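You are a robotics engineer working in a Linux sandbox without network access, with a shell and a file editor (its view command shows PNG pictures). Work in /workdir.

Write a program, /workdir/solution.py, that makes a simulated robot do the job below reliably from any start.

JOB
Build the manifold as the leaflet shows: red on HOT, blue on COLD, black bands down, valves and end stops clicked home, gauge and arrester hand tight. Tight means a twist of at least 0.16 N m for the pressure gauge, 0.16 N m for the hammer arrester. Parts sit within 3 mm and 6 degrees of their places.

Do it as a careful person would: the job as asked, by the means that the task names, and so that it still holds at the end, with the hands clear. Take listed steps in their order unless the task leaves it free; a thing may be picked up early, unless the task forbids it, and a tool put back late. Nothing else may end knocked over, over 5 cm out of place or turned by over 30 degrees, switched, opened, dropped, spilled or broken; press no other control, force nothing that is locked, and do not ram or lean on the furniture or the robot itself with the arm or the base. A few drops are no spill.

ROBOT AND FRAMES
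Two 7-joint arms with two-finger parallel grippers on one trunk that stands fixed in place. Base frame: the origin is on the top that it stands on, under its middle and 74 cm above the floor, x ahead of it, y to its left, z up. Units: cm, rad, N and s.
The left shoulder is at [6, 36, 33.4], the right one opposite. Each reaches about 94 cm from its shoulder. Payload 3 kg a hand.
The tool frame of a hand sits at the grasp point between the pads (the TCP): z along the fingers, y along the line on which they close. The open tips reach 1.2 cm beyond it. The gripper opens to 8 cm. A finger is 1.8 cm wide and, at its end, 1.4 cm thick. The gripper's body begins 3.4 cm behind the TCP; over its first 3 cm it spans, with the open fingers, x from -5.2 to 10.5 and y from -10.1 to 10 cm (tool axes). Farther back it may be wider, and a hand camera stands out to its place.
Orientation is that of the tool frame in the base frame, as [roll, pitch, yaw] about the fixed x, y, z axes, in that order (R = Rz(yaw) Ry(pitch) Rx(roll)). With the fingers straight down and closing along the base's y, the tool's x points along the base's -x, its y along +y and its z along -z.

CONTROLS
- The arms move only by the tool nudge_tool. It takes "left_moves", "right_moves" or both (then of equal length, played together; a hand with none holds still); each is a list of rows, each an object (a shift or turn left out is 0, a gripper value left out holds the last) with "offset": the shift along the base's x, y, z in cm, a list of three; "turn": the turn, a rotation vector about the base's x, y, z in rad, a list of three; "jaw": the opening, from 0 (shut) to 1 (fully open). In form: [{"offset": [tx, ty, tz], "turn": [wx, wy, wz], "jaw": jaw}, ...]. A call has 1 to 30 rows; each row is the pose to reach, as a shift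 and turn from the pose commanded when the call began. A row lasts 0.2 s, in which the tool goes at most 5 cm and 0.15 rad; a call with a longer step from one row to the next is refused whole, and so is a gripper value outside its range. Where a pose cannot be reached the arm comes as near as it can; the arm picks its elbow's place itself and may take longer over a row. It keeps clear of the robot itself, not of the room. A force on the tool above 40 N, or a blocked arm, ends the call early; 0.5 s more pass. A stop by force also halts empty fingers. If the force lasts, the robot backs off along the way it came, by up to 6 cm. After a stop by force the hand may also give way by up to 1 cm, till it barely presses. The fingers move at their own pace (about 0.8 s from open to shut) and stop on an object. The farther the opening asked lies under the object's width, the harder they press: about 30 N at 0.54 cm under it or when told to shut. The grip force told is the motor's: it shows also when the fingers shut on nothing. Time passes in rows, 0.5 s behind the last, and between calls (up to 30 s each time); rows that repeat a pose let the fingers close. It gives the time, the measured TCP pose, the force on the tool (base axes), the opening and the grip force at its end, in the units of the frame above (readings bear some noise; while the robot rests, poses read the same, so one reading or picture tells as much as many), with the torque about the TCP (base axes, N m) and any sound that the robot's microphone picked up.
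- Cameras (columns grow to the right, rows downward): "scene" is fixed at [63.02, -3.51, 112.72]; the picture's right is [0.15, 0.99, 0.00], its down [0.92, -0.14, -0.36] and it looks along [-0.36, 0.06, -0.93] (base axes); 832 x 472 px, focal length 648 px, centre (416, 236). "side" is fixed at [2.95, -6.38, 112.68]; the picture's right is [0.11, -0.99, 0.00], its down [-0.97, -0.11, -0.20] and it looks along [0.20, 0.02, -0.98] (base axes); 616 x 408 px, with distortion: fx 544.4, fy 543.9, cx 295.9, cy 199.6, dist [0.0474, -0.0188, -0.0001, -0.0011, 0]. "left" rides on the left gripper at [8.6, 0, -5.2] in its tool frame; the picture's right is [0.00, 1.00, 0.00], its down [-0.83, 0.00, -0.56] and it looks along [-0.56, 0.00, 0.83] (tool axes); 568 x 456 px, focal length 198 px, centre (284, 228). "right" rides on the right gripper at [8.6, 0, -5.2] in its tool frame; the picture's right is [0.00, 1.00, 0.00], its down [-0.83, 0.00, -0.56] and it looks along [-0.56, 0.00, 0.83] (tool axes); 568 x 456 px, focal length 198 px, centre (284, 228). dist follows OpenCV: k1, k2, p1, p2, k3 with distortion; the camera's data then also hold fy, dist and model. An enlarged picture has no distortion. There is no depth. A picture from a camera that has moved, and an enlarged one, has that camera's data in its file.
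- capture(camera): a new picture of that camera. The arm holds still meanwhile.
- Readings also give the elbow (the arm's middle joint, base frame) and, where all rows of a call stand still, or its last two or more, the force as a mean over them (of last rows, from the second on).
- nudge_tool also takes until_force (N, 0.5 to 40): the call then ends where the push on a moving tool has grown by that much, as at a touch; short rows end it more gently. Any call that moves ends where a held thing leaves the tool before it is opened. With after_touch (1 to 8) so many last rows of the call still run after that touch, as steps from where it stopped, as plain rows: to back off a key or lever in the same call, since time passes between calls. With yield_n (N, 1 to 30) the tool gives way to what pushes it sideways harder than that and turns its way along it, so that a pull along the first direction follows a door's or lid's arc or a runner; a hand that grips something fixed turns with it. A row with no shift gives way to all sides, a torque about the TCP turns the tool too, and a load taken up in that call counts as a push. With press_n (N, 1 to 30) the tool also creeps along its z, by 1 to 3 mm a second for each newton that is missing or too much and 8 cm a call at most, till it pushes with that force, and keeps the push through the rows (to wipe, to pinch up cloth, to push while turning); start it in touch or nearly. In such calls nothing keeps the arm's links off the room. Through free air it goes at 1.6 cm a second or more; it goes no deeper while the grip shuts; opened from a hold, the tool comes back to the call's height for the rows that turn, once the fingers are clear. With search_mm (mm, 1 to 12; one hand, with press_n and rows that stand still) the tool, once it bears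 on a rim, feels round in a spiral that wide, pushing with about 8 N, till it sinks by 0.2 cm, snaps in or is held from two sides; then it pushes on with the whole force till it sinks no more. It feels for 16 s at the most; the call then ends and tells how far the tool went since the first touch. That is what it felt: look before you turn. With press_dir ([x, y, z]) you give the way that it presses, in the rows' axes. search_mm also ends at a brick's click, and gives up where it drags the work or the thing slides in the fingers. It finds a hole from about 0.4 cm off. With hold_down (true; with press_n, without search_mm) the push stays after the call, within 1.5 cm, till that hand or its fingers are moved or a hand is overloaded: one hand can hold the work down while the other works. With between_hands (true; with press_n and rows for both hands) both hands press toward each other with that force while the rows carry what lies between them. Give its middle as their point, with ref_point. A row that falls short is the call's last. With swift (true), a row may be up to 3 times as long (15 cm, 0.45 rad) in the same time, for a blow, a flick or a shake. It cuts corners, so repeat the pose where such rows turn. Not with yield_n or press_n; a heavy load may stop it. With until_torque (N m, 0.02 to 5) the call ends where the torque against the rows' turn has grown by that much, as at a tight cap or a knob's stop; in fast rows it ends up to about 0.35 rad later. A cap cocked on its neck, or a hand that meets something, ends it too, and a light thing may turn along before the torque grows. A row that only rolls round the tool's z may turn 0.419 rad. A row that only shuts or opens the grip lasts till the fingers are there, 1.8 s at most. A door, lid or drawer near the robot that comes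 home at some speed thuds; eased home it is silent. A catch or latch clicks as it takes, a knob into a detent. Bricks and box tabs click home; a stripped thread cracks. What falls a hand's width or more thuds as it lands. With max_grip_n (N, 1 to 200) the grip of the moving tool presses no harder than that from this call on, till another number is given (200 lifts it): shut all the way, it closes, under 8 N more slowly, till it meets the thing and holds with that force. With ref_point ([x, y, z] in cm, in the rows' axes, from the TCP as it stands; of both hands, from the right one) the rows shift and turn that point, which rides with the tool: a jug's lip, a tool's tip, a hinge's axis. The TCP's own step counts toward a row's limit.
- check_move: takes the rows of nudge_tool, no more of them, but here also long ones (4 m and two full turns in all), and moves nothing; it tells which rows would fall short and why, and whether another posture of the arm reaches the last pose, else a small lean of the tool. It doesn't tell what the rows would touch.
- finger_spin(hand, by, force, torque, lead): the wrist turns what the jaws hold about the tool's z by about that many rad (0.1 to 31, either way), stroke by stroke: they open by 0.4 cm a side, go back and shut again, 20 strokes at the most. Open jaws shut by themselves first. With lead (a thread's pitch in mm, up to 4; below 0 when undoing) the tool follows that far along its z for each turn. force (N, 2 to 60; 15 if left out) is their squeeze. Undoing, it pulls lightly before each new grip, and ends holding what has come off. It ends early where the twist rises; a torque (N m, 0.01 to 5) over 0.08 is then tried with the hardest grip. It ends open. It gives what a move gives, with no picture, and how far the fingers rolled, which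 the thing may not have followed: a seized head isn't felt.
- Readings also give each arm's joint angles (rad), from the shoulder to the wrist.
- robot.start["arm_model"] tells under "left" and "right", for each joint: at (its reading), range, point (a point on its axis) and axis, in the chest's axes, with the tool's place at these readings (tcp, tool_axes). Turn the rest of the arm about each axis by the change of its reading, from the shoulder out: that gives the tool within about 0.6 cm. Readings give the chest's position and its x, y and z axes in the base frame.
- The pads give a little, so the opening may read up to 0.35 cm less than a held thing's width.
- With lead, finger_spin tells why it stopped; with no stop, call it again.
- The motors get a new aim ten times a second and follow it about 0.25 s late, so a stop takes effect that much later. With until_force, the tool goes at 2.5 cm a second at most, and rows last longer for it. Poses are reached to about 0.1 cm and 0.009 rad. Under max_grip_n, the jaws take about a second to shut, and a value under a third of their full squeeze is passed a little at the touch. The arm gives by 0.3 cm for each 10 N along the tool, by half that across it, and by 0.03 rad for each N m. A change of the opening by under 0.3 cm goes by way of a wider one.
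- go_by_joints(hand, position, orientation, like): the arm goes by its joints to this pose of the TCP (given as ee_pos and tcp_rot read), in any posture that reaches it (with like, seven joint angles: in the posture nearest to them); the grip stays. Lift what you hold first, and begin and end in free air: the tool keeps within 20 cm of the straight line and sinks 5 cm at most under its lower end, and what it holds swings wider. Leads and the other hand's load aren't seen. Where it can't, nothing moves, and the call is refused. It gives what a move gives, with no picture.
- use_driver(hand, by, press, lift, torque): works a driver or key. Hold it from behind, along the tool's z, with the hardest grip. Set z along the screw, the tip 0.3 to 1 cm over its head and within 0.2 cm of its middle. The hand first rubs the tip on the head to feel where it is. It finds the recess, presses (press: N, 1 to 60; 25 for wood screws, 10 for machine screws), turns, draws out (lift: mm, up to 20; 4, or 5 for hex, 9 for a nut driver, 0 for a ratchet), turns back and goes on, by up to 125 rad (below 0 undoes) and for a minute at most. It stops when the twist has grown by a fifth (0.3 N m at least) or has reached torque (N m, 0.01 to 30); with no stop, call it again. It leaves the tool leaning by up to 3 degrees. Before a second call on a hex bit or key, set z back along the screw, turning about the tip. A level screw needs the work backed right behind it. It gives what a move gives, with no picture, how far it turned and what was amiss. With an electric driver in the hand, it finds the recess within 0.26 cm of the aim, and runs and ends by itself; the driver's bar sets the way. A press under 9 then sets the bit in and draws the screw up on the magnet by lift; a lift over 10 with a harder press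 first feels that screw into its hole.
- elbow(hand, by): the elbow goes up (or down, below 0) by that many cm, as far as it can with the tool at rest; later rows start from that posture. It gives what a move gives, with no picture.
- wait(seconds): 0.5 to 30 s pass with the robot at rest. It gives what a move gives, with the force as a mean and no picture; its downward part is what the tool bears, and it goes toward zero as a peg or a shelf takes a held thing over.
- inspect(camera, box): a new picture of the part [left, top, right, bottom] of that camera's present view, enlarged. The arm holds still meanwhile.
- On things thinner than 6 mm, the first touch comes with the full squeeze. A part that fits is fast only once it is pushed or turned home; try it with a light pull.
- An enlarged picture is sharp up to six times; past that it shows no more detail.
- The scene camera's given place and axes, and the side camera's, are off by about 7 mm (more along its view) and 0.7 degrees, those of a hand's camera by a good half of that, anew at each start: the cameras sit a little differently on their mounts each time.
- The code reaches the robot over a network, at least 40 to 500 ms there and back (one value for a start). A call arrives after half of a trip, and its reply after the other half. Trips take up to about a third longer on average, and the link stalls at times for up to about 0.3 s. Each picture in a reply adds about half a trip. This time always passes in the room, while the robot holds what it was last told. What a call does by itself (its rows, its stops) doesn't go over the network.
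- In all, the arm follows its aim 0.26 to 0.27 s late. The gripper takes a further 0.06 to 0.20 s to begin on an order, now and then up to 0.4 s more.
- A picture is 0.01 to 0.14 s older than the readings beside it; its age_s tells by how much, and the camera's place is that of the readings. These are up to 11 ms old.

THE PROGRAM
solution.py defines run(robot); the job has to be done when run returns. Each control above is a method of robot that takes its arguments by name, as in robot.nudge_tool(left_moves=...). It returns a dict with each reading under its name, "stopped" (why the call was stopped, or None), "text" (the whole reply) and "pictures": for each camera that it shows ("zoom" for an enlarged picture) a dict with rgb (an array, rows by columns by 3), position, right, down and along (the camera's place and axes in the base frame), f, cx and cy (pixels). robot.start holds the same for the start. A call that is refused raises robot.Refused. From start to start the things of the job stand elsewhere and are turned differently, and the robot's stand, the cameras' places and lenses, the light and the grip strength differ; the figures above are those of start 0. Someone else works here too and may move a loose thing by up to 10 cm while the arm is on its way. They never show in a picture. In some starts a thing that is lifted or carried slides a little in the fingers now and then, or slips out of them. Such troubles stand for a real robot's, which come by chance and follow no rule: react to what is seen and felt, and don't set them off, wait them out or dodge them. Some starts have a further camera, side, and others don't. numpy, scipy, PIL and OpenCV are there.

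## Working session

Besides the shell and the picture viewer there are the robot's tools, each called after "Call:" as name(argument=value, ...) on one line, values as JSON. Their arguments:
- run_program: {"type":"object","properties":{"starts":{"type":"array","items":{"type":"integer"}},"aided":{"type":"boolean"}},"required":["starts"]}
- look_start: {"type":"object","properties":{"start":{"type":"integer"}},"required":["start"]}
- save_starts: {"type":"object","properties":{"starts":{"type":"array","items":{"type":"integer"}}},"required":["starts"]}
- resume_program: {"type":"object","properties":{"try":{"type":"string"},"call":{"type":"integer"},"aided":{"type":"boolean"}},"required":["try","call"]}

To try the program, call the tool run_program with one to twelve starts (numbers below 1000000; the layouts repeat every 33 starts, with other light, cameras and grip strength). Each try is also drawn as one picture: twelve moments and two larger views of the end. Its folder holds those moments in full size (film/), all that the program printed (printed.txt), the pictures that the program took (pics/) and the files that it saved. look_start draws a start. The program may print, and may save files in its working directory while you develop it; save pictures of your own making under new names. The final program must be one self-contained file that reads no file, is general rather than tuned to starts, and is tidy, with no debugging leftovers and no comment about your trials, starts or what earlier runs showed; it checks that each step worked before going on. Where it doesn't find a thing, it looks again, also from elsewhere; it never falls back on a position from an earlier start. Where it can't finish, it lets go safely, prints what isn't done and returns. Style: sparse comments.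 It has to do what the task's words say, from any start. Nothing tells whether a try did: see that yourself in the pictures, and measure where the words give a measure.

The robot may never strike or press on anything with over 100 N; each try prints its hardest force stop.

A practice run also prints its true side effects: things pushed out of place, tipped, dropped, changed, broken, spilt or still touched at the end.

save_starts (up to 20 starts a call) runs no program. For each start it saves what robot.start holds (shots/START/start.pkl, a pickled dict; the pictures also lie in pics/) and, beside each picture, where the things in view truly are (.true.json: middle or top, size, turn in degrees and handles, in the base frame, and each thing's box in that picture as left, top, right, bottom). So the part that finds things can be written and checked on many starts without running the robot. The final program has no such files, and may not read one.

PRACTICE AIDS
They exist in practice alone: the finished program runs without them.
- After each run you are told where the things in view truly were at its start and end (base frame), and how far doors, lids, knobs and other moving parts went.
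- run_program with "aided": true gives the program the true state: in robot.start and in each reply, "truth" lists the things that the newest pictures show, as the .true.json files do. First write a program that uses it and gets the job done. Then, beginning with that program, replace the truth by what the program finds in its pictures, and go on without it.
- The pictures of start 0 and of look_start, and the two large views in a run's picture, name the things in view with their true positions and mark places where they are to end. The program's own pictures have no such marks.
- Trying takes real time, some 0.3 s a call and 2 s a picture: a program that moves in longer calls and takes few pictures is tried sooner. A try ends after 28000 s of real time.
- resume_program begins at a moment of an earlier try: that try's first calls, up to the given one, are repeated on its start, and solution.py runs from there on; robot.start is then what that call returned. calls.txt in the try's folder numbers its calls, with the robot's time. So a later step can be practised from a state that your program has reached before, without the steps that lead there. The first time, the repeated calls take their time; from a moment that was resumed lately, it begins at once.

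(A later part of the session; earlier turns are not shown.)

```bash
cd /workdir; cat src/c_parts.py
```

```text
# ---------------------------------------------------------------- the parts


class Shape:
    """A stack of cylinders (from, to, radius, side colour, end colour) along z, measured from the foot."""

    def __init__(self, name, *stack, sunk=0.0):
        self.name, self.stack, self.sunk = name, np.array(stack, float), sunk
        self.length, self.radius = self.stack[:, 1].max(), self.stack[:, 2].max()

    def cast(self, origins, rays):
        """How far each ray goes till it meets the shape, and the colour there (WOOD where it passes by)."""
        low, high, r, side, end = self.stack.T
        origins, rays = np.broadcast_arrays(origins, rays + 1e-9)
        flat = (rays[:, :2] ** 2).sum(1, keepdims=True)
        nearest = -(rays[:, :2] * origins[:, :2]).sum(1, keepdims=True) / flat
        square = r ** 2 - ((origins[:, :2] + nearest * rays[:, :2]) ** 2).sum(1, keepdims=True)
        half = np.sqrt(np.maximum(square, 0) / flat)
        ends = (np.stack([low, high])[:, None] - origins[:, 2:]) / rays[:, 2:]
        enter = np.maximum(nearest - half, ends.min(0))
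        enter[(square < 0) | (enter > np.minimum(nearest + half, ends.max(0)))] = np.inf
        colour = np.where(nearest - half > ends.min(0), side, end)[np.arange(len(rays)), enter.argmin(1)]
        return enter.min(1), np.where(np.isinf(enter.min(1)), WOOD, colour).astype(int)

    @cached_property
    def looks(self):
        """Seen from each of TILTS: points spread over the shape and around it, their colours, and its area."""
        step, reach = 0.08, np.hypot(self.length / 2, self.radius) + 0.6
        grid = plane((-reach, -self.radius - 0.6), (reach, self.radius + 0.6), step, 20.0)
        points, colours, areas = [], [], []
        for tilt in TILTS:
            R = turn([0, tilt, 0])
            origins = grid.reshape(-1, 3) @ R.T
            depth, colour = self.cast(origins + UP * self.length / 2, -R[:, 2])
            gap, nearest = ndi.distance_transform_edt(np.isinf(depth).reshape(grid.shape[:2]), step, return_indices=True)
            nearest = np.ravel_multi_index(nearest, gap.shape).ravel()
            picks = np.r_[spread(gap == 0, INSIDE), spread((gap > 0.2) & (gap < 0.55), AROUND)]
            points.append(origins[picks] - depth[nearest[picks], None] * R[:, 2])
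            colours.append(colour[nearest[picks]])
            areas.append((gap == 0).sum() * step ** 2)
        return np.float32(points), np.array(colours), np.array(areas)

    @cached_property
    def rims(self):
        """Points along every circle on the shape, and the circles' directions there."""
        circles = {(z, r) for z in self.stack[:, :2].ravel() for low, high, r in self.stack[:, :3] if low <= z <= high}
        spokes = [(z, r, heading(np.linspace(0, 2 * np.pi, int(36 * r), endpoint=False))) for z, r in sorted(circles)]
        return np.concatenate([out * r + UP * z for z, r, out in spokes]), np.cross(UP, np.concatenate([out for _, _, out in spokes]))

    def outline(self, eye):
        """The edges seen from the eye: points, directions across them, and the colours before and behind."""
        points, along = ([a] for a in self.rims)
        for low, high, r in self.stack[:, :3]:
            for side in (-1, 1):
                out = heading(bearing(eye) + side * np.arccos(min(1, r / np.hypot(*eye[:2]))))
                points.append(out * r + np.outer(np.arange(low + 0.1, high, 0.17), UP))
                along.append(np.tile(UP, (len(points[-1]), 1)))
        points, along = np.concatenate(points), np.concatenate(along)
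        across = unit(np.cross(points - eye, along))
        (near, before), (far, behind) = (self.cast(eye, points + shift * across - eye) for shift in (-0.015, 0.015))
        shown = (before != behind) & (np.abs(np.minimum(near, far) - 1) * np.linalg.norm(eye) < 0.3)
        return points[shown], across[shown], before[shown], behind[shown]


def spread(mask, count):
    """Flat indices of so many cells, evenly over the mask."""
    fractions = np.outer(np.arange(60 * count), [0.7548777, 0.5698403]) % 1
    cells = np.ravel_multi_index((fractions * mask.shape).astype(int).T, mask.shape)
    return np.resize(cells[mask.ravel()[cells]], count)


TILTS, INSIDE, AROUND = np.linspace(0, np.pi, 25), 110, 40
THREAD = [(0, 1.1, 0.66, BRASS, BRASS), (1.1, 1.9, 0.93, BRASS, BRASS)]
GAUGE = Shape("gauge", *THREAD, (1.9, 3.0, 0.5, BRASS, BRASS), (3.0, 5.39, 2.5, BLACK, BLACK), (5.0, 5.4, 2.2, WHITE, WHITE),
              sunk=1.9)
ARRESTER = Shape("arrester", *THREAD, (1.9, 2.4, 1.0, COPPER, COPPER), (2.4, 9.2, 1.4, COPPER, COPPER),
                 (9.2, 9.65, 1.17, COPPER, COPPER), (9.65, 9.95, 0.7, COPPER, COPPER), sunk=1.9)
VALVE = Shape("valve", (0, 0.2, 1.2, WHITE, WHITE), (0.2, 2.1, 1.35, BRASS, BRASS), (0.6, 1.5, 1.42, PAINT, PAINT),
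              (2.1, 4.1, 1.4, BRASS, BRASS), (4.1, 5.75, 1.17, BRASS, BRASS), (5.75, 6.0, 1.08, WHITE, WHITE),
              (-0.01, 6.01, 0.62, BORE, BORE))
RISER = Shape("riser", (0, 7.8, 0.635, PAINT, PAINT), (2.0, 2.6, 0.645, BLACK, BLACK), sunk=1.9)
STOP = Shape("end stop", (0, 0.25, 1.05, WHITE, WHITE), (0.25, 2.3, 1.15, BRASS, BRASS), (2.3, 2.5, 1.05, BRASS, BRASS),
             (-0.01, 1.0, 0.62, BORE, BORE))
THREADED = (GAUGE, ARRESTER)
SHAPES = (*THREADED, VALVE, RISER, STOP)
HANDLE = np.array([[x, y, z] for x in (2.1, 2.4) for y in np.linspace(-1.35, 1.35, 10) for z in (2.85, 3.1, 3.35)])


@dataclass(eq=False)
class Part:
    """A shape at its foot p, with axes R: z along it, and for a valve x towards the handle."""
    shape: Shape
    p: np.ndarray
    R: np.ndarray
    colour: int = None
    match: float = 0.0

    def at(self, height):
        return self.p + self.R[:, 2] * height

    @property
    def middle(self):
        return self.at(self.shape.length / 2)

    @property
    def upright(self):
        return self.R[2, 2] > 0.97

    def carried(self, p, R):
        """From a tool's frame into the base frame."""
        return replace(self, p=p + R @ self.p, R=R @ self.R)

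    def within(self, p, R):
        return self.carried(-p @ R, R.T)

    def reversed(self):
        return replace(self, p=self.at(self.shape.length), R=self.R * [1, -1, -1])

    def hulls(self, grow=0.0):
        """Its convex pieces, each as points around it."""
        spokes = heading(np.linspace(0, 2 * np.pi, 16, endpoint=False))
        pieces = [np.r_[spokes * (r + grow) + UP * (low - grow), spokes * (r + grow) + UP * (high + grow)]
                  for low, high, r in self.shape.stack[:, :3]]
        if self.shape is VALVE:
            pieces.append(box([1.0, -1.5, 2.6], [2.5, 1.5, 3.6], grow))
        return [self.p + piece @ self.R.T for piece in pieces]


# What a pixel that looks like each material (columns) says for a surface of each material (rows).
WORTH = np.float32([[1.0, 0.4, 0.0, 0.0, 0.5, 0.3, -0.8],
                    [0.0, 1.0, 0.2, -0.8, 0.2, 0.0, -0.8],
                    [-0.3, 0.1, 1.0, -0.8, -0.3, 0.0, -0.8],
                    [-0.3, -0.5, -0.8, 1.0, -0.3, 0.0, -0.8],
                    [0.1, -0.3, -0.3, -0.3, 1.0, 0.0, -0.5],
                    [0.0, -0.2, 0.0, 0.0, -0.2, 1.0, -0.6],
                    [-0.2, -0.1, 1.0, 1.0, -0.2, 0.0, -0.8],
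                    [0.6, 0.3, 0.0, 0.0, 0.0, 1.0, -0.3],
                    [-0.5, -0.5, -0.5, -0.5, 0.0, 0.0, 1.0]])


class Search:
    """Finds parts by trying poses of their shapes against the colours in several views."""

    def __init__(self, views, known=()):
        self.views, self.maps = views, []
        self.random = np.random.default_rng(0)
        for view in views:
            worth = np.concatenate([np.int8(view.materials(rows) @ WORTH[:WOOD].T * 80) for rows in np.array_split(view.rgb, 12)])
            worth[view.cover(known)] = 0
            self.maps.append(worth)

    def explain(self, part):
        for view, worth in zip(self.views, self.maps):
            mask = view.cover(part.hulls(0.1))
            worth[mask] = np.minimum(worth[mask], 0)

    def seeds(self, low, high):
        """Places that look like metal or paint, or like the gauge, from all sides."""
        found = []
        images = [np.dstack([m[..., [BRASS, COPPER, PAINT]].max(-1), m[..., [WHITE, BLACK]].max(-1)]).clip(0).view(np.uint8)
                  for m in self.maps]
        for z in (1.5, 2.8, 4.2, 5.8):
            grid = plane(low, high, 0.4, z).astype(np.float32)
            total, count = 0, 0.2
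            for view, image in zip(self.views, images):
                uv = view.project(grid)
                seen = (view.shows(uv) * view.trust(grid))[..., None]
                total, count = total + seen * sample(image, uv) / 80, count + seen
            for score, blur in zip(np.moveaxis(total / count, -1, 0), (1.0, 2.5)):
                score = ndi.gaussian_filter(score, blur) - 0.8 * ndi.gaussian_filter(score, 9.0)
                peaks = (score == ndi.maximum_filter(score, 5)) & (score > 0.3)
                found += zip(score[peaks] / blur, grid[peaks])
        kept = []
        for _, point in sorted(found, key=lambda entry: -entry[0]):
            if all(np.linalg.norm((point - other)[:2]) > 1.5 for other in kept):
                kept.append(point)
        return kept

    def best_views(self, point):
        trust = np.array([v.trust(point) * v.sees(point) for v in self.views])
        return [(k, trust[k], np.linalg.norm(self.views[k].eye - point)) for k in np.argsort(-trust)[:5] if trust[k] > 0.15 * trust.max()]

    def score(self, shape, middles, axes, chosen, only=None):
        """For each pose, how well the pixels agree with the shape (-1 to 1), and the area that it shows."""
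        points, colours, areas = shape.looks
        total, area, weights = 0, 0, 1e-6
        for k, trust, distance in chosen:
            view, worth = self.views[k], self.maps[k]
            towards = unit(view.eye - middles)
            tilt = np.rint(np.arccos((towards * axes).sum(1).clip(-1, 1)) / TILTS[1]).astype(int)
            uv = view.project(points[tilt] @ np.float32(frame(axes, towards)).transpose(0, 2, 1) + np.float32(middles)[:, None])
            u, v = view.cells(uv)
            says = worth[v, u, colours[tilt]] * view.shows(uv) / 80
            counts = (points[tilt, :, 2] > shape.sunk - shape.length / 2) | (says > 0) | (axes[:, 2:] < 0.9)
            counts &= True if only is None else colours[tilt] == only
            inside = (says * counts)[:, :INSIDE].sum(1) / (counts[:, :INSIDE].sum(1) + 1e-6)
            total += trust * (inside - 0.6 * np.maximum(says[:, INSIDE:], 0).mean(1))
            area, weights = area + trust * areas[tilt] * distance ** 2 / ((view.eye - middles) ** 2).sum(1), weights + trust
        return total / weights, area / weights

    def try_shape(self, shape, seed, chosen):
        """The best standing, upside-down or lying pose of the shape near the seed."""
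        rng, best = self.random, []
        for rise in (1, 0) if shape in (RISER, ARRESTER) else (1, 0, -1):
            count = 60 if rise else 300
            axes = heading(rng.uniform(0, 7, count)) * (1 - abs(rise)) + UP * rise
            middles = seed + rng.normal(0, 0.4 * shape.radius + 0.2, (count, 3))
            middles += axes * rng.uniform(-0.4, 0.4, (count, 1)) * shape.length
            rest = shape.length / 2 if rise else shape.radius
            middles[:, 2] = rest + rng.choice([0, 0.9, 0.9, 0.9, 2.8], count)
            for step, needed in ((0.4, -0.3), (0.3, 0.0), (0.2, 0.1), (0.12, 0.15), (0.07, 0.2), (0, 1)):
                match, area = self.score(shape, middles, axes, chosen)
                top = np.argsort(-match * area)[:5]
                if match.max() < needed:
                    break
                picks = np.r_[top, np.repeat(top, [16, 8, 5, 3, 3])]
                jitter = rng.normal(0, step, (2, len(picks), 3)) * (np.arange(len(picks)) >= 5)[:, None]
                middles = middles[picks] + jitter[0]
                axes = unit(axes[picks] + jitter[1] * (1 - abs(rise)) * 2 / shape.length)
                middles[:, 2] = middles[:, 2].clip(rest - 0.3, rest + 3.2)
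            p, R = middles[top[0]] - axes[top[0]] * shape.length / 2, frame(axes[top[0]], [0.8, 0.6, 0.013])
            best.append(((match[top[0]] + 0.04 * (rise > 0)) * area[top[0]], Part(shape, p, R)))
        return max(best, key=lambda entry: entry[0])[1]

    def merit(self, part):
        chosen = self.best_views(part.middle)
        if not chosen:
            return 0.0
        pose = part.shape, part.middle[None], part.R[None, :, 2], chosen
        (part.match,), (area,) = self.score(*pose)
        telling = ({VALVE: WHITE, GAUGE: WHITE} if part.upright else {VALVE: PAINT, GAUGE: BRASS, RISER: BLACK}).get(part.shape)
        if part.match < 0.28 or self.score(*pose, only=telling)[0][0] < 0.1:
            return 0.0
        return (part.match - 0.1) * area

    def parts(self, seeds, shapes=SHAPES):
        pool = []
        for seed in seeds:
            chosen = self.best_views(seed)
            if len(chosen) < min(2, len(self.views)):
                continue
            around = seed + box([-0.6] * 3, [0.6] * 3)
            seen = np.mean([self.views[k].colours(around).mean(0) for k, _, _ in chosen], 0)
            clues = {GAUGE: seen[BLACK] + seen[WHITE] - 0.4, ARRESTER: seen[COPPER], VALVE: seen[BRASS], RISER: seen[RED] + seen[BLUE],
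                     STOP: seen[BRASS]}
            pool += [self.try_shape(shape, seed, chosen) for shape in shapes if clues[shape] > 0.13]
        found = []
        while pool:
            merits = [self.merit(part) for part in pool]
            best = pool[int(np.argmax(merits))]
            pool = [part for part, merit in zip(pool, merits) if merit > 0 and part is not best]
            if max(merits) <= 0:
                break
            best = settle(best, [self.views[k] for k, _, _ in self.best_views(best.middle)], all_hulls(found))
            if best.match > 0.45:
                self.explain(best)
                found.append(best)
                pool = [part for part in pool if np.linalg.norm(part.middle - best.middle) > 1.6]
        return found


def all_hulls(parts, grow=0.0):
    return [hull for part in parts for hull in part.hulls(grow)]


def settle(guess, views, others, rise=1.0):
    """Fits a resting part to the views, with its colour, its right end up and its handle."""
    tilt = 0.01 if guess.upright else 0.2
    fits = [refine(pose, views, others, (1, 1, rise, tilt, tilt, tilt)) for pose in [guess, guess.reversed()][:2 - guess.upright]]
    return dress(max(fits, key=lambda fit: fit.match), views)


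def dress(part, views):
    """Settles a part's colour, and where a valve's handle points."""
    if part.shape is VALVE:
        rolls = part.R @ turn(np.outer(np.arange(0, 2 * np.pi, 0.01), UP))
        points = part.p + HANDLE @ rolls.transpose(0, 2, 1)
    elif part.shape is RISER:
        rolls, points = [part.R], part.at(np.linspace(3, 7.5, 20)[None, :, None])
    else:
        return part
    seen = sum(view.trust(part.middle) * view.colours(points)[..., RED:BLUE + 1] for view in views)
    seen = ndi.gaussian_filter1d(seen.mean(1), 8, axis=0, mode="wrap")
    roll, colour = np.unravel_index(seen.argmax(), seen.shape)
    return replace(part, R=rolls[roll], colour=RED + int(colour))


def edge_offsets(part, view, reach, hidden):
    """For points on the part's outline: the direction across it, and how far off the picture shows that edge."""
    points, across, before, behind = part.shape.outline((view.eye - part.p) @ part.R)
    bare = points[:, 2] > (1.2 * part.shape.sunk - 0.1 if part.upright and part.p[2] < 2 else -1)
    points, across = part.p + points @ part.R.T, across @ part.R.T
    pixel = np.linalg.norm(view.eye - part.middle) / view.f
    step, span = 0.5 * pixel, int(max(4, 0.2 / pixel))
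    offsets = step * np.arange(-int(reach / step) - span - 2, int(reach / step) + span + 3)
    uv = view.project(points[:, None] + across[:, None] * offsets[:, None])
    clear = bare & view.shows(uv).all(1) & (sample(hidden, uv).max(1) == 0)
    pixels = sample(view.rgb, uv)
    says = np.cumsum(np.einsum("nsk,nk->ns", view.materials(pixels), WORTH[behind] - WORTH[before]), 1)
    change = (says[:, 2 * span:] - 2 * says[:, span:-span] + says[:, :-2 * span]) / span
    slope = np.linalg.norm(np.diff(ndi.gaussian_filter1d(np.sqrt(pixels + 12), 1.5, axis=1), axis=1), axis=-1)[:, span:1 - span]
    middles = offsets[span:-span] + step / 2
    peak = (slope * ramp(change, 0.2, 1.5) * (1.5 - np.abs(middles) / (reach + pixel))).argmax(1)
    rows, near = np.arange(len(peak)), np.abs(np.arange(len(middles)) - peak[:, None]) <= 3
    weight = np.maximum(slope - 0.5 * slope[rows, peak, None], 1e-9) * near
    found = weight @ middles / weight.sum(1)
    return points[clear], across[clear], found[clear], (ramp(change[rows, peak], 0.3, 1.0) / (0.02 + 0.4 * pixel))[clear]


def refine(part, views, others=(), give=(1, 1, 1, 0.1, 0.1, 0.1), axes=np.eye(3), reach=0.4):
    """Fits the pose to the edges in the views; give is how far it may shift along and turn about the axes.
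    Returns the fitted part, whose match is the share of its outline that was found."""
    guess, fit = part, replace(part)
    views = [view for view in views if view.sees(part.middle)]
    hidden = [view.cover([hull for hull in others if not behind_part(hull, part, view)]).view(np.uint8) for view in views]
    prior = np.kron(np.eye(2), axes.T) / np.array(give)[:, None]
    fit.match = 0.0
    for wide in np.geomspace(reach, 0.1, 5) if views else ():
        points, across, found, sure = map(np.concatenate, zip(*(edge_offsets(fit, v, wide, h) for v, h in zip(views, hidden))))
        if (sure > 0).sum() < 12:
            return replace(guess, match=0.0)
        rows = np.c_[across, np.cross(points - fit.middle, across)]
        drift, step = np.r_[fit.middle - guess.middle, rotvec(fit.R @ guess.R.T)], np.zeros(6)
        for scale in (0.7 * wide, 0.4 * wide, 0.25 * wide, 0.25 * wide):
            weight = 0.1 * sure ** 2 / (1 + ((rows @ step - found) / scale) ** 2)
            step = np.linalg.solve(rows.T * weight @ rows + prior.T @ prior, rows.T @ (weight * found) - prior.T @ prior @ drift)
        middle, fit.R = fit.middle + step[:3], turn(step[3:]) @ fit.R
        fit.p = middle - fit.R[:, 2] * fit.shape.length / 2
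        fit.match = np.mean((sure > 0) & (np.abs(rows @ step - found) < 0.1))
    return fit


def behind_part(hull, part, view):
    return np.linalg.norm(hull - view.eye, axis=1).min() > np.linalg.norm(part.middle - view.eye) + part.shape.length / 3
```

```bash
cd /workdir; cat src/d_board.py src/e_arm.py
```

```text
# ---------------------------------------------------------------- the board

STUB_TOP, PORT_TOP, MAT_TOP = 9.88, 8.2, 0.9
COLD, HOT = -4.8, 4.8
STUBS = np.array([[x, y, STUB_TOP] for x in (COLD, HOT) for y in (-7.0, 0.0, 7.0)])
PORT_Y = 14.47
LABELS = {BLUE: -9.2, RED: 11.9}
MAT = box([-16.0, -40.5, 0], [18.0, 47.5, MAT_TOP])
WOODWORK = [box([-11.0, -12.5, 0], [13.5, 19.5, 2.8]), *(box([x - 2, -35, 0], [x + 2, -17, 2.8]) for x in (5.0, 12.5)),
            *(box([7.8, y - 1.7, 0], [11.2, y + 1.7, 2.8]) for y in (28.0, 38.0))]
HEADER = Shape("header", (0, 30.5, 1.6, COPPER, COPPER), (6.7, 8.1, 1.95, PAINT, PAINT), (21.7, 23.1, 1.95, PAINT, PAINT))
STUB = Shape("stub", (0, 4.0, 0.635, COPPER, COPPER), (0, 1.6, 0.9, COPPER, COPPER))
PORT = Shape("port", (0, 2.5, 1.15, BRASS, BRASS))
MARKS = ([(x, y, 5.8, COPPER) for x in (COLD, HOT) for y in (-10, -8.5, -5.5, -2, 2, 3.5, 5, 9)]
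         + [(x, y, 5.8, BRASS) for x in (COLD, HOT) for y in (14.5, 17.5, 18.5)]
         + [(x + dx, y, 5.5, colour) for x, colour in ((COLD, BLUE), (HOT, RED)) for dx in (-1.4, 1.4) for y in (-3.8, 11.2)]
         + [(x, y, 2.8, colour) for colour, x in LABELS.items() for y in (0.6, 2.5, 4.5, 6.4)])


@dataclass
class Board:
    """The jig with its mat and racks. Its frame lies under the stubs, x from COLD to HOT and y towards the ports."""
    p: np.ndarray
    yaw: float

    def at(self, local):
        return self.p + np.asarray(local, float) @ turn(UP * self.yaw).T

    def fittings(self):
        along = frame(heading(self.yaw + np.pi / 2), UP)
        return ([Part(HEADER, self.at([x, -11.2, 4.8]), along) for x in (COLD, HOT)]
                + [Part(STUB, self.at(stub - UP * STUB.length), np.eye(3)) for stub in STUBS]
                + [Part(PORT, self.at([x, PORT_Y, PORT_TOP - PORT.length]), np.eye(3)) for x in (COLD, HOT)])

    def hulls(self):
        """Everything on it that has a part's colour."""
        labels = [self.at(box([x - 1.3, -0.2, 2.7], [x + 1.3, 7.2, 2.8])) for x in LABELS.values()]
        return labels + all_hulls(self.fittings(), 0.2)


def find_board(view):
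    """A first guess from the pipes, clips and labels in one wide view, or None."""
    marks = np.array(MARKS)
    colours = marks[:, 3].astype(int)
    image = np.concatenate([view.materials(rows)[..., :WHITE] for rows in np.array_split(view.rgb, 12)])
    centre, yaw = view.eye * [1, 1, 0], 0.0
    for reach, step, swing in ((36, 1.5, np.pi), (2, 0.25, 0.15)):
        blurred = cv2.GaussianBlur(image, (0, 0), 2.5 * step)
        places = plane(centre - reach, centre + reach, step, 0).reshape(-1, 1, 3)
        best = -1
        for angle in yaw + np.arange(-swing, swing, step / 15):
            uv = view.project(np.float32(places + marks[:, :3] @ turn(UP * angle).T))
            u, v = view.cells(uv)
            scores = (blurred[v, u, colours] * view.shows(uv)).mean(1)
            if scores.max() > best:
                best, centre, yaw = scores.max(), places[scores.argmax(), 0], angle
    return Board(centre, yaw) if best > 0.45 else None


def stub_centre(view, guess, reach):
    """Where the picture shows the grey disc on top of a stub, or None."""
    step = 0.06
    grid = plane(guess - reach - 1, guess + reach + 1, step, guess[2])
    if not view.sees(grid).all():
        return None
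    warm = chroma(view.pixels(grid)).sum(-1)
    warm = np.abs(warm - np.median(warm) + 0.45)
    score = cv2.filter2D(np.minimum(warm, 0.9), -1, ring(0.62, 0.95, step)) - 1.5 * cv2.filter2D(warm, -1, ring(0, 0.42, step))
    centre = grid.reshape(-1, 3)[np.where(np.linalg.norm(grid - guess, axis=-1) < reach, score, -9).argmax()]
    spokes = heading(np.linspace(0, 2 * np.pi, 40, endpoint=False))
    radii = np.linspace(0.25, 0.8, 23)
    for _ in range(3):
        rise = np.diff(view.pixels(centre + spokes[:, None] * radii[:, None]) @ [1, 0, -1], axis=1)
        weight = np.maximum(rise - 0.5 * rise.max(1, keepdims=True), 0) + 1e-9
        edge = weight @ (radii[1:] + radii[:-1]) / 2 / weight.sum(1)
        fit = least_squares(lambda c: spokes[:, :2] @ c[:2] + c[2] - edge, [0, 0, 0.55], loss="cauchy", f_scale=0.03)
        centre = centre + [fit.x[0], fit.x[1], 0]
    if np.median(np.abs(fit.fun)) < 0.03 and abs(fit.x[2] - 0.55) < 0.07:
        return view.project(centre)
    return None


def calibrate(views, board):
    """Fits the board and the cameras' mounts to the stubs in the views; tells whether that worked."""
    cameras = list(dict.fromkeys(view.camera for view in views))
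    for reach in (1.5, 0.6, 0.3):
        found = [(view, stub, stub_centre(view, board.at(stub), reach)) for view in views for stub in STUBS]
        found = [entry for entry in found if entry[2] is not None]
        if min(sum(view.camera is camera for view, _, _ in found) for camera in cameras) < 14:
            return False

        def misfit(x):
            moved, errors = Board(np.r_[x[:2], 0], x[2]), x[3:].reshape(-1, 6)
            lens = {view: view.camera.place(view.p, view.R, errors[cameras.index(view.camera)]) for view in views}
            out = []
            for view, stub, uv in found:
                local = (moved.at(stub) - lens[view][0]) @ lens[view][1]
                out.append(view.centre + view.f * local[:2] / local[2] - uv)
            return np.r_[np.ravel(out), np.ravel(errors * [0.2, 0.2, 0.2, 10, 10, 10])]

        fit = least_squares(misfit, np.r_[board.p[:2], board.yaw, np.ravel([c.error for c in cameras])], loss="cauchy", f_scale=0.4)
        board.p, board.yaw = np.r_[fit.x[:2], 0], fit.x[2]
        for camera, error in zip(cameras, fit.x[3:].reshape(-1, 6)):
            camera.error = error
        for view in views:
            view.settle()
    strip = board.at(plane((-2, -6), (2, 12), 0.3, 2.8))
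    for camera in cameras:
        camera.wood = np.median(np.concatenate([chroma(v.pixels(strip))[v.sees(strip)] for v in views if v.camera is camera]), 0)
    return np.median(np.abs(fit.fun)) < 0.35


def find_leaflet(views, board):
    """Slices of the sloping card behind the board, from where its print agrees between the views."""
    prints = [(view, cv2.GaussianBlur(view.rgb[..., 1], (0, 0), view.f / 130)) for view in views]
    y, z = np.meshgrid(np.arange(-30, 40, 0.5), np.arange(3, 16, 0.5), indexing="ij")

    def agreement(foot, slope, part=np.s_[:]):
        points = np.float32(board.at(np.stack([foot + slope * z[part], y[part], z[part]], -1)))
        details, seen = [], np.array([view.sees(points) for view, _ in prints])
        for view, grey in prints:
            detail = np.log(sample(grey, view.project(points)) + 12)
            detail -= cv2.blur(detail, (5, 5))
            details.append(detail / np.sqrt(cv2.blur(detail ** 2, (5, 5)) + 1e-4))
        details, count = np.array(details) * seen, seen.sum(0)
        return ((details.sum(0) ** 2 - (details ** 2).sum(0)) / (count * (count - 1) + 1)).mean(1)

    middles, slopes = np.meshgrid(np.arange(20, 34, 0.5), np.arange(0.2, 0.9, 0.1))
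    foot, slope = max(zip((middles - 9 * slopes).ravel(), slopes.ravel()), key=lambda c: agreement(*c, np.s_[45:90]).mean())
    profile = ndi.gaussian_filter1d(agreement(foot, slope), 2)
    if profile.max() < 0.25:
        return []
    card = y[profile > 0.25 * profile.max(), 0]
    return [board.at(box([foot + slope * (top - 1) - 0.3, card.min() - 2, 0], [foot + 30, card.max() + 2, top])) for top in range(1, 26)]


# ---------------------------------------------------------------- the arms


class Setback(Exception):
    """Something went wrong that a new look and a new try may mend."""


class Arm:
    def __init__(self, robot, name):
        self.robot, self.name, self.camera = robot, name, Camera()
        self.shoulder = np.add(robot.start["chest position"], robot.start["arm_model"][name]["point"][1])
        self.side = np.sign(self.shoulder[1])
        self.rest = self.shoulder + [39, 14 * self.side, 11]
        self.held = None
        self.read(robot.start)

    def read(self, reply):
        self.p = np.array(reply[f"{self.name}_ee_pos"], float)
        self.R = Rot.from_euler("xyz", reply[f"{self.name}_tcp_rot"]).as_matrix()
        self.force = np.array(reply.get(f"{self.name}_mean force", reply[f"{self.name}_contact_force"]), float)
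        self.moment = np.array(reply[f"{self.name}_moment"], float)
        self.width, self.stopped, self.heard = reply[f"{self.name}_width"], reply["stopped"], str(reply.get("heard", ""))

    def rows(self, poses):
        return [{"offset": (p - self.p).tolist(), "turn": rotvec(R @ self.R.T).tolist()} for p, R in poses]

    def move(self, p=None, R=None, pace=4.0, rest=0, opening=None, **options):
        """One straight leg, reckoned from the measured pose; tells whether it ran to its end."""
        p, R = self.p if p is None else p, self.R if R is None else R
        shift, roll = p - self.p, rotvec(R @ self.R.T)
        count = int(max(np.linalg.norm(shift) / pace, np.linalg.norm(roll) / 0.14)) + 1
        if count + rest > 30:
            return (self.move(self.p + shift / 2, turn(roll / 2) @ self.R, pace, 0, opening, **options)
                    and self.move(p, R, pace, rest, opening, **options))
        shares = np.minimum(np.arange(1, count + rest + 1) / count, 1)
        rows = self.rows((self.p + share * shift, turn(share * roll) @ self.R) for share in shares)
        if opening is not None:
            rows = [dict(row, jaw=float(np.clip(opening / 8, 0, 1))) for row in rows]
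        self.read(self.robot.nudge_tool(**{f"{self.name}_moves": rows}, **options))
        if self.held and opening is None and self.width < GRIPS[self.held.shape].width - 0.6:
            raise Setback(f"the {self.held.shape.name} slipped out of the fingers")
        return not self.stopped

    def home_in(self, p, R, tolerance=0.025):
        for _ in range(5):
            self.move(p, R, pace=1.0, rest=2)
            if np.linalg.norm(self.p - p) < tolerance and np.linalg.norm(rotvec(R @ self.R.T)) < tolerance / 8:
                break

    def jaws(self, opening):
        self.move(opening=opening, rest=2)

    def can_follow(self, poses):
        return f"{self.name} hand would fall short" not in self.robot.check_move(**{f"{self.name}_moves": self.rows(poses)})

    def look(self, point=None, half=None):
        """A picture from the hand; with a point, enlarged to that far around it."""
        eye, axes = self.camera.place(self.p, self.R)
        if point is None:
            picture = self.robot.capture(camera=self.name)["pictures"][self.name]
        else:
            whole = self.robot.start["pictures"][self.name]
            size, local = np.array(whole["rgb"].shape[1::-1]), (point - eye) @ axes
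            span = size / size[1] * np.clip(1.15 * half * whole["f"] / local[2], size[1] / 12, size[1] / 2 - 1)
            centre = np.clip(size / 2 + whole["f"] * local[:2] / local[2], span, size - span)
            corners = np.r_[centre - span, centre + span].astype(int).tolist()
            picture = self.robot.inspect(camera=self.name, box=corners)["pictures"]["zoom"]
        return View(self.camera, self.p, self.R, self.width, picture)

    def posture(self, p, R):
        """The wrist's distance from the shoulder, the hand's roll from the middle of its range, and the arm's bearing."""
        along = R[..., 2]
        flange = p - 20.7 * along - self.shoulder
        out = unit(flange * [1, 1, 0])
        out = unit(out - (out * along).sum(-1, keepdims=True) * along)
        roll = np.arctan2(-(out * R[..., 1]).sum(-1), -(out * R[..., 0]).sum(-1))
        return np.linalg.norm(flange - 8.8 * out, axis=-1), wrap(roll - np.pi / 4), bearing(flange)

    def strain(self, p, R):
        """Zero in an easy posture, infinite out of reach."""
        distance, roll, _ = self.posture(p, R)
        across = -self.side * p[..., 1]
        cost = (0.1 * np.abs(roll) + 2 * ramp(np.abs(roll), 2.1, 2.7) + 2 * ramp(-distance, -25, -20) + 2 * ramp(distance, 62, 71)
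                + 2 * ramp(across, 0, 24))
        return np.where((np.abs(roll) < 2.7) & (distance > 20.5) & (distance < 71) & (across < 24), cost, np.inf)

    def outside(self, p, radius):
        """The point, pushed away from the arm's own foot if it is nearer than that."""
        out = (p - self.shoulder) * [1, 1, 0]
        return p + unit(out) * max(radius - np.linalg.norm(out), 0)

    def route(self, p, R, bench):
        """Legs up, across as low as is safe, and down; the wrist rolls the way that it can."""
        ends = (self.p, self.R), (p, R)
        (_, roll0, bearing0), (_, roll1, bearing1) = (self.posture(*end) for end in ends)
        yaw, expected = bearing(self.R[:, 1]) - np.pi / 2, roll1 - roll0 + wrap(bearing1 - bearing0)
        half_turn = (expected + wrap(bearing(R[:, 1]) - bearing(self.R[:, 1]) - expected)) / 2
        points = hand_points(self.width if self.held else 8.0)
        if self.held:
            points = np.concatenate([points, *self.held.hulls()])
        for height in np.arange(8.0, 44.0, 2.0):
            up, over = ((self.outside(np.r_[q[:2], max(q[2], height)], 17), Q) for q, Q in ends)
            nearest = min(np.linalg.norm((q - self.shoulder)[:2]) for q, _ in (up, over))
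            middle = self.outside((up[0] + over[0]) / 2, min(nearest + 8, 30))
            legs = [up, (middle, tool(yaw + half_turn, np.arcsin((self.R[2, 0] + R[2, 0]) / 2))), over]
            passed = [(a + t * (b - a), turn(t * rotvec(B @ A.T)) @ A) for (a, A), (b, B) in zip(legs, legs[1:]) for t in np.linspace(0, 1, 20)]
            if bench.room(points, *map(np.array, zip(*passed)), wide=True).min() > 1.5:
                break
        if abs(half_turn) < 0.7 and np.linalg.norm(middle - (up[0] + over[0]) / 2) < 1:
            del legs[1]
        return legs + [(p, R)]

    def follow(self, legs, opening=None):
        for p, R in legs:
            last = p is legs[-1][0]
            if last or np.linalg.norm(p - self.p) > 0.6 or np.linalg.norm(rotvec(R @ self.R.T)) > 0.03:
                if not self.move(p, R, rest=2 * last, opening=opening if last else None):
                    raise Setback(f"the {self.name} arm was stopped on its way: {self.stopped}")


@cache
def hand_skin():
    """Points over the gripper with its fingers shut, and the side on which each moves as they open."""
    rows = []
    for k, corners in enumerate(hand_boxes(0.0)):
        low, high = corners.min(0), corners.max(0)
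        step = 0.7 if k < 4 else 1.5 if k < 7 else 2.5
        grid = np.array(every(*(np.linspace(a, b, int((b - a) / step) + 2) for a, b in zip(low, high)))).T
        grid = grid[(np.isclose(grid, low) | np.isclose(grid, high)).any(1)]
        rows.append(np.c_[grid, np.full(len(grid), np.sign(high[1] + low[1]) * (k < 4))])
    return np.concatenate(rows)


def hand_points(*widths):
    skin = hand_skin()
    return np.concatenate([skin[skin[:, 3] == 0, :3]] + [(skin[:, :3] + np.outer(skin[:, 3], [0, w / 2, 0]))[skin[:, 3] != 0] for w in widths])


class Bench:
    """How high things stand over each place of the table, the robot's own feet included."""
    LOW, HIGH, CELL = np.array([-20, -76]), np.array([100, 76]), 0.25

    def __init__(self, hulls, arms):
        self.grid = np.float32(plane(self.LOW + self.CELL / 2, self.HIGH, self.CELL, 0.0))
        self.bare = np.zeros(self.grid.shape[:2], np.float32)
        for hull in sorted(hulls, key=lambda hull: hull[:, 2].max()):
            corners = np.rint(((hull[:, :2] - self.LOW) / self.CELL - 0.5) * 8)[:, ::-1]
            cv2.fillConvexPoly(self.bare, cv2.convexHull(corners.astype(np.int32)), float(hull[:, 2].max()), shift=3)
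        to_arm = np.minimum(*(np.linalg.norm(self.grid[..., :2] - arm.shoulder[:2], axis=-1) for arm in arms))
        robot = np.maximum(np.interp(to_arm, [7.9, 8, 8.4, 9.7, 10.3, 10.5], [60, 25, 13, 9, 6, 0]),
                           np.interp(np.linalg.norm(self.grid[..., :2], axis=-1), [5, 5.1, 7, 7.1], [120, 10, 10, 0]))
        self.tight = np.maximum(self.grown(0.3), np.float32(robot))
        self.wide = np.maximum(self.grown(1.3), np.float32(robot))

    def grown(self, margin):
        return cv2.dilate(self.bare, np.uint8(ring(0, margin + 0.06, self.CELL) > 0))

    def height(self, image, points):
        cells = ((points[..., :2] - np.float32(self.LOW)) / self.CELL).astype(int)
        return image[cells[..., 0].clip(0, image.shape[0] - 1), cells[..., 1].clip(0, image.shape[1] - 1)]

    def room(self, points, p, R, wide=False):
        """For each tool pose, the least gap under points that ride with the tool."""
        world = np.float32(points) @ np.float32(R).transpose(0, 2, 1) + np.float32(p)[:, None]
        return (world[..., 2] - self.height(self.wide if wide else self.tight, world)).min(1)
```

```bash
cd /workdir; cat src/f_plan.py; cat dev/lib.py; cat dev/t_plan.py; ls dev runs
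```

```text
# ---------------------------------------------------------------- choosing grasps


@dataclass(frozen=True)
class Grip:
    """Where a shape is held: the tool's height on it, the stretch fit for the pads, and the tilt it rights itself from."""
    height: float
    stretch: tuple
    width: float
    tilt: float = 0.0


GRIPS = {GAUGE: Grip(4.5, (3.1, 5.3), 4.95), ARRESTER: Grip(8.3, (2.6, 9.2), 2.75), VALVE: Grip(5.45, (4.2, 5.75), 2.36, 0.08),
         RISER: Grip(6.7, (0.1, 7.7), 1.25), STOP: Grip(1.75, (0.3, 2.3), 2.25, 0.33)}
YAWS, LEANS = np.arange(72) * np.pi / 36, np.arange(-6, 8) * 0.15
DIRECT, STAND_UP, SHIFT = range(3)
STANDOFF, SPARE = 8.0, 1.3


@dataclass
class Grasp:
    cost: float
    arm: Arm
    p: np.ndarray
    R: np.ndarray
    opening: float


def sweep_costs(arm, bench, p, R, widths):
    """Infinite where the hand cannot go in along its fingers to these poses, and dearer where it is a close thing."""
    cost, points = arm.strain(p, R), hand_points(*widths)
    for back in (0, 0.7, 1.5, 3, 5, STANDOFF, 12):
        open_ = np.isfinite(cost)
        cost[open_] += np.where(bench.room(points, (p - back * R[:, :, 2])[open_], R[open_]) > 0.12, 0, np.inf)
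    open_ = np.isfinite(cost)
    cost[open_] += 1.5 * ramp(-bench.room(points, p[open_], R[open_], wide=True), -0.6, 1.0)
    return cost


def upright_lean(axis):
    """The tool's lean at which a part with this axis (in the tool's frame) stands upright."""
    return np.arctan2(axis[..., 0], -axis[..., 2])


def seat_costs(arm, goal, bench):
    """What it costs to put a part in its place, by the tool's lean and its yaw from the goal's x axis."""
    lean, yaw = every(LEANS, YAWS)
    grip, R = GRIPS[goal.shape], tool(yaw + bearing(goal.R[:, 0]), lean)
    cost = sweep_costs(arm, bench, np.tile(goal.at(grip.height), (len(R), 1)), R, [grip.width + SPARE])
    cost += np.where(lean > 0, 2, 5) * np.abs(lean) + np.where((goal.shape in THREADED) & (lean != 0), np.inf, 0)
    return ndi.maximum_filter1d(cost.reshape(len(LEANS), -1), 3, mode="wrap")


def grasps(arm, part, bench, seating, worst=SHIFT, plain=False):
    """The arm's grasps of a part, roughly the cheapest first; plain ones have it in the middle of the pads."""
    grip, axis = GRIPS[part.shape], part.R[:, 2]
    if abs(axis[2]) > 0.9:
        yaws, leans = YAWS, LEANS[3:]
    else:
        yaws, leans, plain = bearing(axis) + np.array([0, np.pi]), np.arange(-12, 22) / 20, False
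    offsets = (0, 0, [0, 0.35]) if plain else ([0, -0.3, 0.3, -0.6, 0.6], [0, -1.2, 1.2, -2.2, 2.2], [0, 0.35, 0.7])
    yaw, lean, x, y, z = every(yaws, leans, *offsets)
    height = grip.height if axis[2] > -0.9 else 3.6 if part.shape is GAUGE else 0.8
    R, centre = tool(yaw, lean), np.stack([x, y, z], -1)
    p, held_axis = part.at(height) - np.einsum("nij,nj->ni", R, centre), axis @ R
    opening = grip.width + SPARE + 2 * np.abs(y)

    stretch = np.arange(*(grip.stretch if axis[2] > -0.9 else (height - 0.6, height + 1.2)), 0.1) - height
    line = centre[:, None, ::2] + held_axis[:, None, ::2] * stretch[:, None]
    contact = 0.1 * (np.abs(line - [0, 0.2]) < [0.8, 0.9]).all(-1).sum(1)
    low, high, r = part.shape.stack[:, :3].T
    rear = (z[:, None] + held_axis[:, 2:] * (np.r_[low, high] - height) - np.sqrt(1.0001 - held_axis[:, 2:] ** 2) * np.r_[r, r]).min(1)

    upright = upright_lean(held_axis)
    row = np.rint((upright + 0.045 * np.sign(upright) - LEANS[0]) / 0.15).astype(int)
    handle = bearing(np.einsum("nij,nj->ni", tool(0 * yaw, upright), part.R[:, 0] @ R))
    padded = np.pad(seating, ((1, 1), (0, 0)), constant_values=np.inf)
    row, column = (row + 1).clip(0, len(padded) - 1), np.rint(-handle / YAWS[1]).astype(int) % len(YAWS)
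    seat_cost = padded[row, column] if part.shape is VALVE else padded.min(1)[row]

    standing = upright - np.clip(upright, -grip.tilt, grip.tilt)
    corners = np.array([[0.9, 1.2], [-0.9, 1.2], [10.8, -3.4], [-5.3, -3.4]])
    depth = (np.cos(standing)[:, None] * corners[:, 1] - np.sin(standing)[:, None] * corners[:, 0]).max(1)
    stands = (np.abs(standing) < 1.0) & ((p - part.p) @ axis > depth + 0.2)
    kind = np.where(np.isfinite(seat_cost), DIRECT, np.where(stands, STAND_UP, SHIFT))
    cost = np.where(kind == DIRECT, seat_cost, 8 * kind + 2 * np.abs(standing)) + np.abs(lean)
    cost += 3 * np.abs(y) + np.abs(x) + 1.5 * z + 3 * ramp(-contact, -1.4, -0.6)

    order = np.flatnonzero((kind <= worst) & (contact > 0.65) & (rear > -3.2) & (opening <= 8.1) & np.isfinite(arm.strain(p, R)))
    order = order[bench.room(np.concatenate(hand_boxes(grip.width)), p[order], R[order]) > 0.12]
    order = order[np.argsort((cost + arm.strain(p, R))[order])]
    for start in range(0, len(order), 300):
        batch = order[start:start + 300]
        for wide in np.unique(opening[batch]):
            some = batch[opening[batch] == wide]
            cost[some] += sweep_costs(arm, bench, p[some], R[some], np.arange(wide, grip.width - 0.1, -SPARE))
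        for k in batch[np.argsort(cost[batch])]:
            if np.isfinite(cost[k]):
                yield Grasp(cost[k], arm, p[k], R[k], opening[k])


def resting_places(arm, bench, board):
    """Tool poses that set the held part down on the open mat, upright if it can be, and how the part then rests."""
    held, grip = arm.held, GRIPS[arm.held.shape]
    openness = ndi.distance_transform_edt(np.isclose(bench.bare, MAT_TOP), bench.CELL)
    to_things = ndi.distance_transform_edt(bench.tight < 2, bench.CELL)
    spots = board.at(plane(MAT[0], MAT[-1], 2.0, MAT_TOP).reshape(-1, 3))
    standing = upright_lean(held.R[:, 2])
    for goal in (0.0, np.copysign(np.pi / 2, standing)):
        reach = held.shape.radius + 1.2 + (held.shape.length / 2 if goal else 0)
        free = spots[bench.height(openness, spots) > reach]
        slack = max(grip.tilt, 0.3 * bool(goal))
        leans = np.unique([standing - goal - np.clip(standing - goal, -s, s) for s in np.linspace(0, slack, 4)])
        k, yaw, lean = every(np.arange(len(free)), YAWS[::3], leans)
        R = tool(yaw, lean) @ swing(held.R[:, 2], unit(held.R[:, 2] * [1, 0, 1]))
        lowest = (R[:, 2] @ np.concatenate(held.hulls()).T).min(1)
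        p = free[k] - R @ (held.middle if goal else held.p)
        p[:, 2] = MAT_TOP - lowest
        cost = (arm.strain(p, R) + 3 * np.abs(standing - goal - lean) + 0.02 * np.linalg.norm(p - arm.p, axis=1)
                - 0.4 * np.minimum(bench.height(to_things, free[k]), 8))
        order = np.flatnonzero(np.isfinite(cost) & (np.abs(lean) < 1.1))
        order = order[bench.room(np.concatenate(hand_boxes(grip.width)), p[order], R[order]) > 0.12]
        order = order[np.argsort(cost[order])][:1200]
        cost[order] += sweep_costs(arm, bench, p[order], R[order], [grip.width, grip.width + SPARE]) - arm.strain(p[order], R[order])
        order = order[np.argsort(cost[order])]
        for n in order[np.sort(np.unique(4 * k[order] + (yaw[order] // (np.pi / 2)), return_index=True)[1])][:40]:
            if np.isfinite(cost[n]):
                part = held.carried(p[n], R[n])
                axis = unit(part.R[:, 2] * [1, 1, 0]) if goal else UP
                foot = free[k[n]] + (UP * held.shape.radius - axis * held.shape.length / 2) * bool(goal)
                yield p[n], R[n], replace(part, p=foot, R=swing(part.R[:, 2], axis) @ part.R)


import glob,pickle,time,sys,os
for _f in sorted(glob.glob('/workdir/src/[a-y]_*.py')): exec(compile(open(_f).read(),_f,'exec'))
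np.set_printoptions(precision=3,suppress=True,linewidth=170)
def load(s,cal=True):
    d=pickle.load(open(glob.glob(f'/workdir/runs/02[01]_start{s}/survey.pkl')[0],'rb'))
    cams={h:Camera() for h in('left','right')}; c=None
    if cal:
        c=pickle.load(open(f'/workdir/dev/cal{s}.pkl','rb'))
        for h in cams: cams[h].error,cams[h].wood=c[h]
    vs=[]
    for q in d['views']:
        v=View(cams[q['hand']],q['p'],q['R'],8,q); v.tag=q['tag']; v.hand=q['hand']; vs.append(v)
    return d,cams,vs,(Board(c['board'][0]*[1,1,0],c['board'][1]) if cal else None)
ST=[0,1,3,4,6,8,11,12,14,18,19,21,22,23]
def draw(v,hulls,im=None,c=(0,255,0)):
    im=v.rgb.copy() if im is None else im
    cs,_=cv2.findContours(v.cover(hulls).astype(np.uint8),cv2.RETR_LIST,cv2.CHAIN_APPROX_NONE); cv2.drawContours(im,cs,-1,c,1)
    return im
def sheet(ims,cols=3,scale=1):
    ims=[cv2.resize(i,(int(568*scale),int(456*scale)),interpolation=cv2.INTER_AREA) for i in ims]; ims+=[ims[0]*0]*(-len(ims)%cols)
    cv2.imwrite('/workdir/v/a.png',np.vstack([np.hstack(ims[i:i+cols]) for i in range(0,len(ims),cols)])[:,:,::-1])
class FakeRobot:
    start=pickle.load(open('/workdir/shots/0/start.pkl','rb'))
def parts_of(s): return [Part([x for x in SHAPES if x.name==n][0],p,R,c,m) for n,p,R,c,m in pickle.load(open(f'/workdir/dev/parts{s}.pkl','rb'))]
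def yl(R): return round(float(wrap(bearing(R[:,1])-np.pi/2)),2),round(float(np.arcsin(R[2,0])),2)
exec(open('dev/lib.py').read())
arms=[Arm(FakeRobot,h) for h in('left','right')]
FOOT={GAUGE:7.1,ARRESTER:7.1,VALVE:7.68,RISER:11.85,STOP:17.85}
for s in [int(a) for a in sys.argv[1:]] or ST:
    c=pickle.load(open(f'/workdir/dev/cal{s}.pkl','rb')); b=Board(c['board'][0]*[1,1,0],0); ps=[p for p in parts_of(s) if p.p[1]>-44]
    for p in ps:
        if p.upright: p.p[2]=min((0,.9,2.8),key=lambda l:abs(l-p.p[2]-.2))
    fixed=[b.at(MAT)]+[b.at(w) for w in WOODWORK]+all_hulls(b.fittings())+[b.at(box([19.8+.5*(t-1)-.3,-19,0],[50,28,t])) for t in range(1,26)]
    seats=[(GAUGE,None,COLD,PORT_Y),(ARRESTER,None,HOT,PORT_Y)]+[(sh,c,x,y) for sh in(VALVE,RISER,STOP) for c,x in((RED,HOT),(BLUE,COLD)) for y in(7,0,-7)]
    placed=[]; t0=time.time(); line=''
    for sh,col,x,y in seats:
        goal=Part(sh,b.at([x,y,FOOT[sh]]),turn(UP*np.pi)); t=time.time()
        cand=[p for p in ps if p.shape is sh and p.colour in(None,col)]
        if not cand: print('  no',sh.name); continue
        B0=Bench(fixed+all_hulls(ps+[q for q in placed if np.linalg.norm((q.p-goal.p)[:2])>2]),arms); sc={a:seat_costs(a,goal,B0) for a in arms}
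        p=cand[0]; ps.remove(p); B=Bench(fixed+all_hulls(ps+placed),arms)
        for n in range(3):
            g=[next(grasps(a,p,B,sc[a],DIRECT,True),None) for a in arms]
            if min([x.cost for x in g if x]+[99])>6: g=[next(grasps(a,p,B,sc[a]),None) for a in arms]
            g=min([x for x in g if x],key=lambda x:x.cost,default=None)
            if g is None or g.cost>5: print('  ',s,p.shape.name,p.middle.round(1),'' if p.upright else p.R[:,2].round(1),g and (g.arm.name,round(float(g.cost),1),yl(g.R),p.within(g.p,g.R).at(GRIPS[p.shape].height).round(1)),'%.1f'%(time.time()-t))
            if g is None: break
            line+=' %s%.2f'%(g.arm.name[0],yl(g.R)[1])
            h=p.within(g.p,g.R); lu=upright_lean(h.R[:,2])
            if g.cost<8 or (abs(lu)<.9 and sh not in THREADED and sh is not VALVE): break
            g.arm.held=h; h.p[1]=0; g.arm.p=g.p; n=0; g2=None
            for pp,RR,q in resting_places(g.arm,B,b):
                n+=1; g2=next(grasps(g.arm,q,B,sc[g.arm],DIRECT if q.upright else STAND_UP,True),None)
                if g2: break
            g.arm.held=None
            print('      ->',n,g2 and (q.middle.round(1),yl(RR),q.R[:,2].round(1),'then',round(g2.cost,1),yl(g2.R)),'%.1f'%(time.time()-t)); p=q
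            if not g2: break
        placed.append(goal)
    print(s,line.replace('0.00','0').replace('0.','.'),'%.0f s'%(time.time()-t0))
dev:
base.py
cal0.pkl
cal1.pkl
cal11.pkl
cal12.pkl
cal14.pkl
cal18.pkl
cal19.pkl
cal21.pkl
cal22.pkl
cal23.pkl
cal3.pkl
cal4.pkl
cal6.pkl
cal8.pkl
collect1.py
ed.py
geo1.py
geo2.py
geo3.py
geo4.py
geo5.py
geo6.py
kin.py
lib.py
parts0.pkl
parts1.pkl
parts11.pkl
parts12.pkl
parts14.pkl
parts18.pkl
parts19.pkl
parts21.pkl
parts22.pkl
parts23.pkl
parts3.pkl
parts4.pkl
parts6.pkl
parts8.pkl
t_board.py
t_cal.py
t_cls.py
t_det.py
t_plan.py
t_ref.py
t_sc.py

runs:
002_start1
004_start2
005_start2
006_start1
007_start2
008_start2
009_start2
010_start2
011_start2
012_start2
013_start2
014_start2
015_start2
016_start2
017_start2
018_start2
019_start2
020_start18
020_start21
021_start0
021_start1
021_start11
021_start12
021_start14
021_start19
021_start22
021_start23
021_start3
021_start4
021_start6
021_start8
022_start23
023_start2
```

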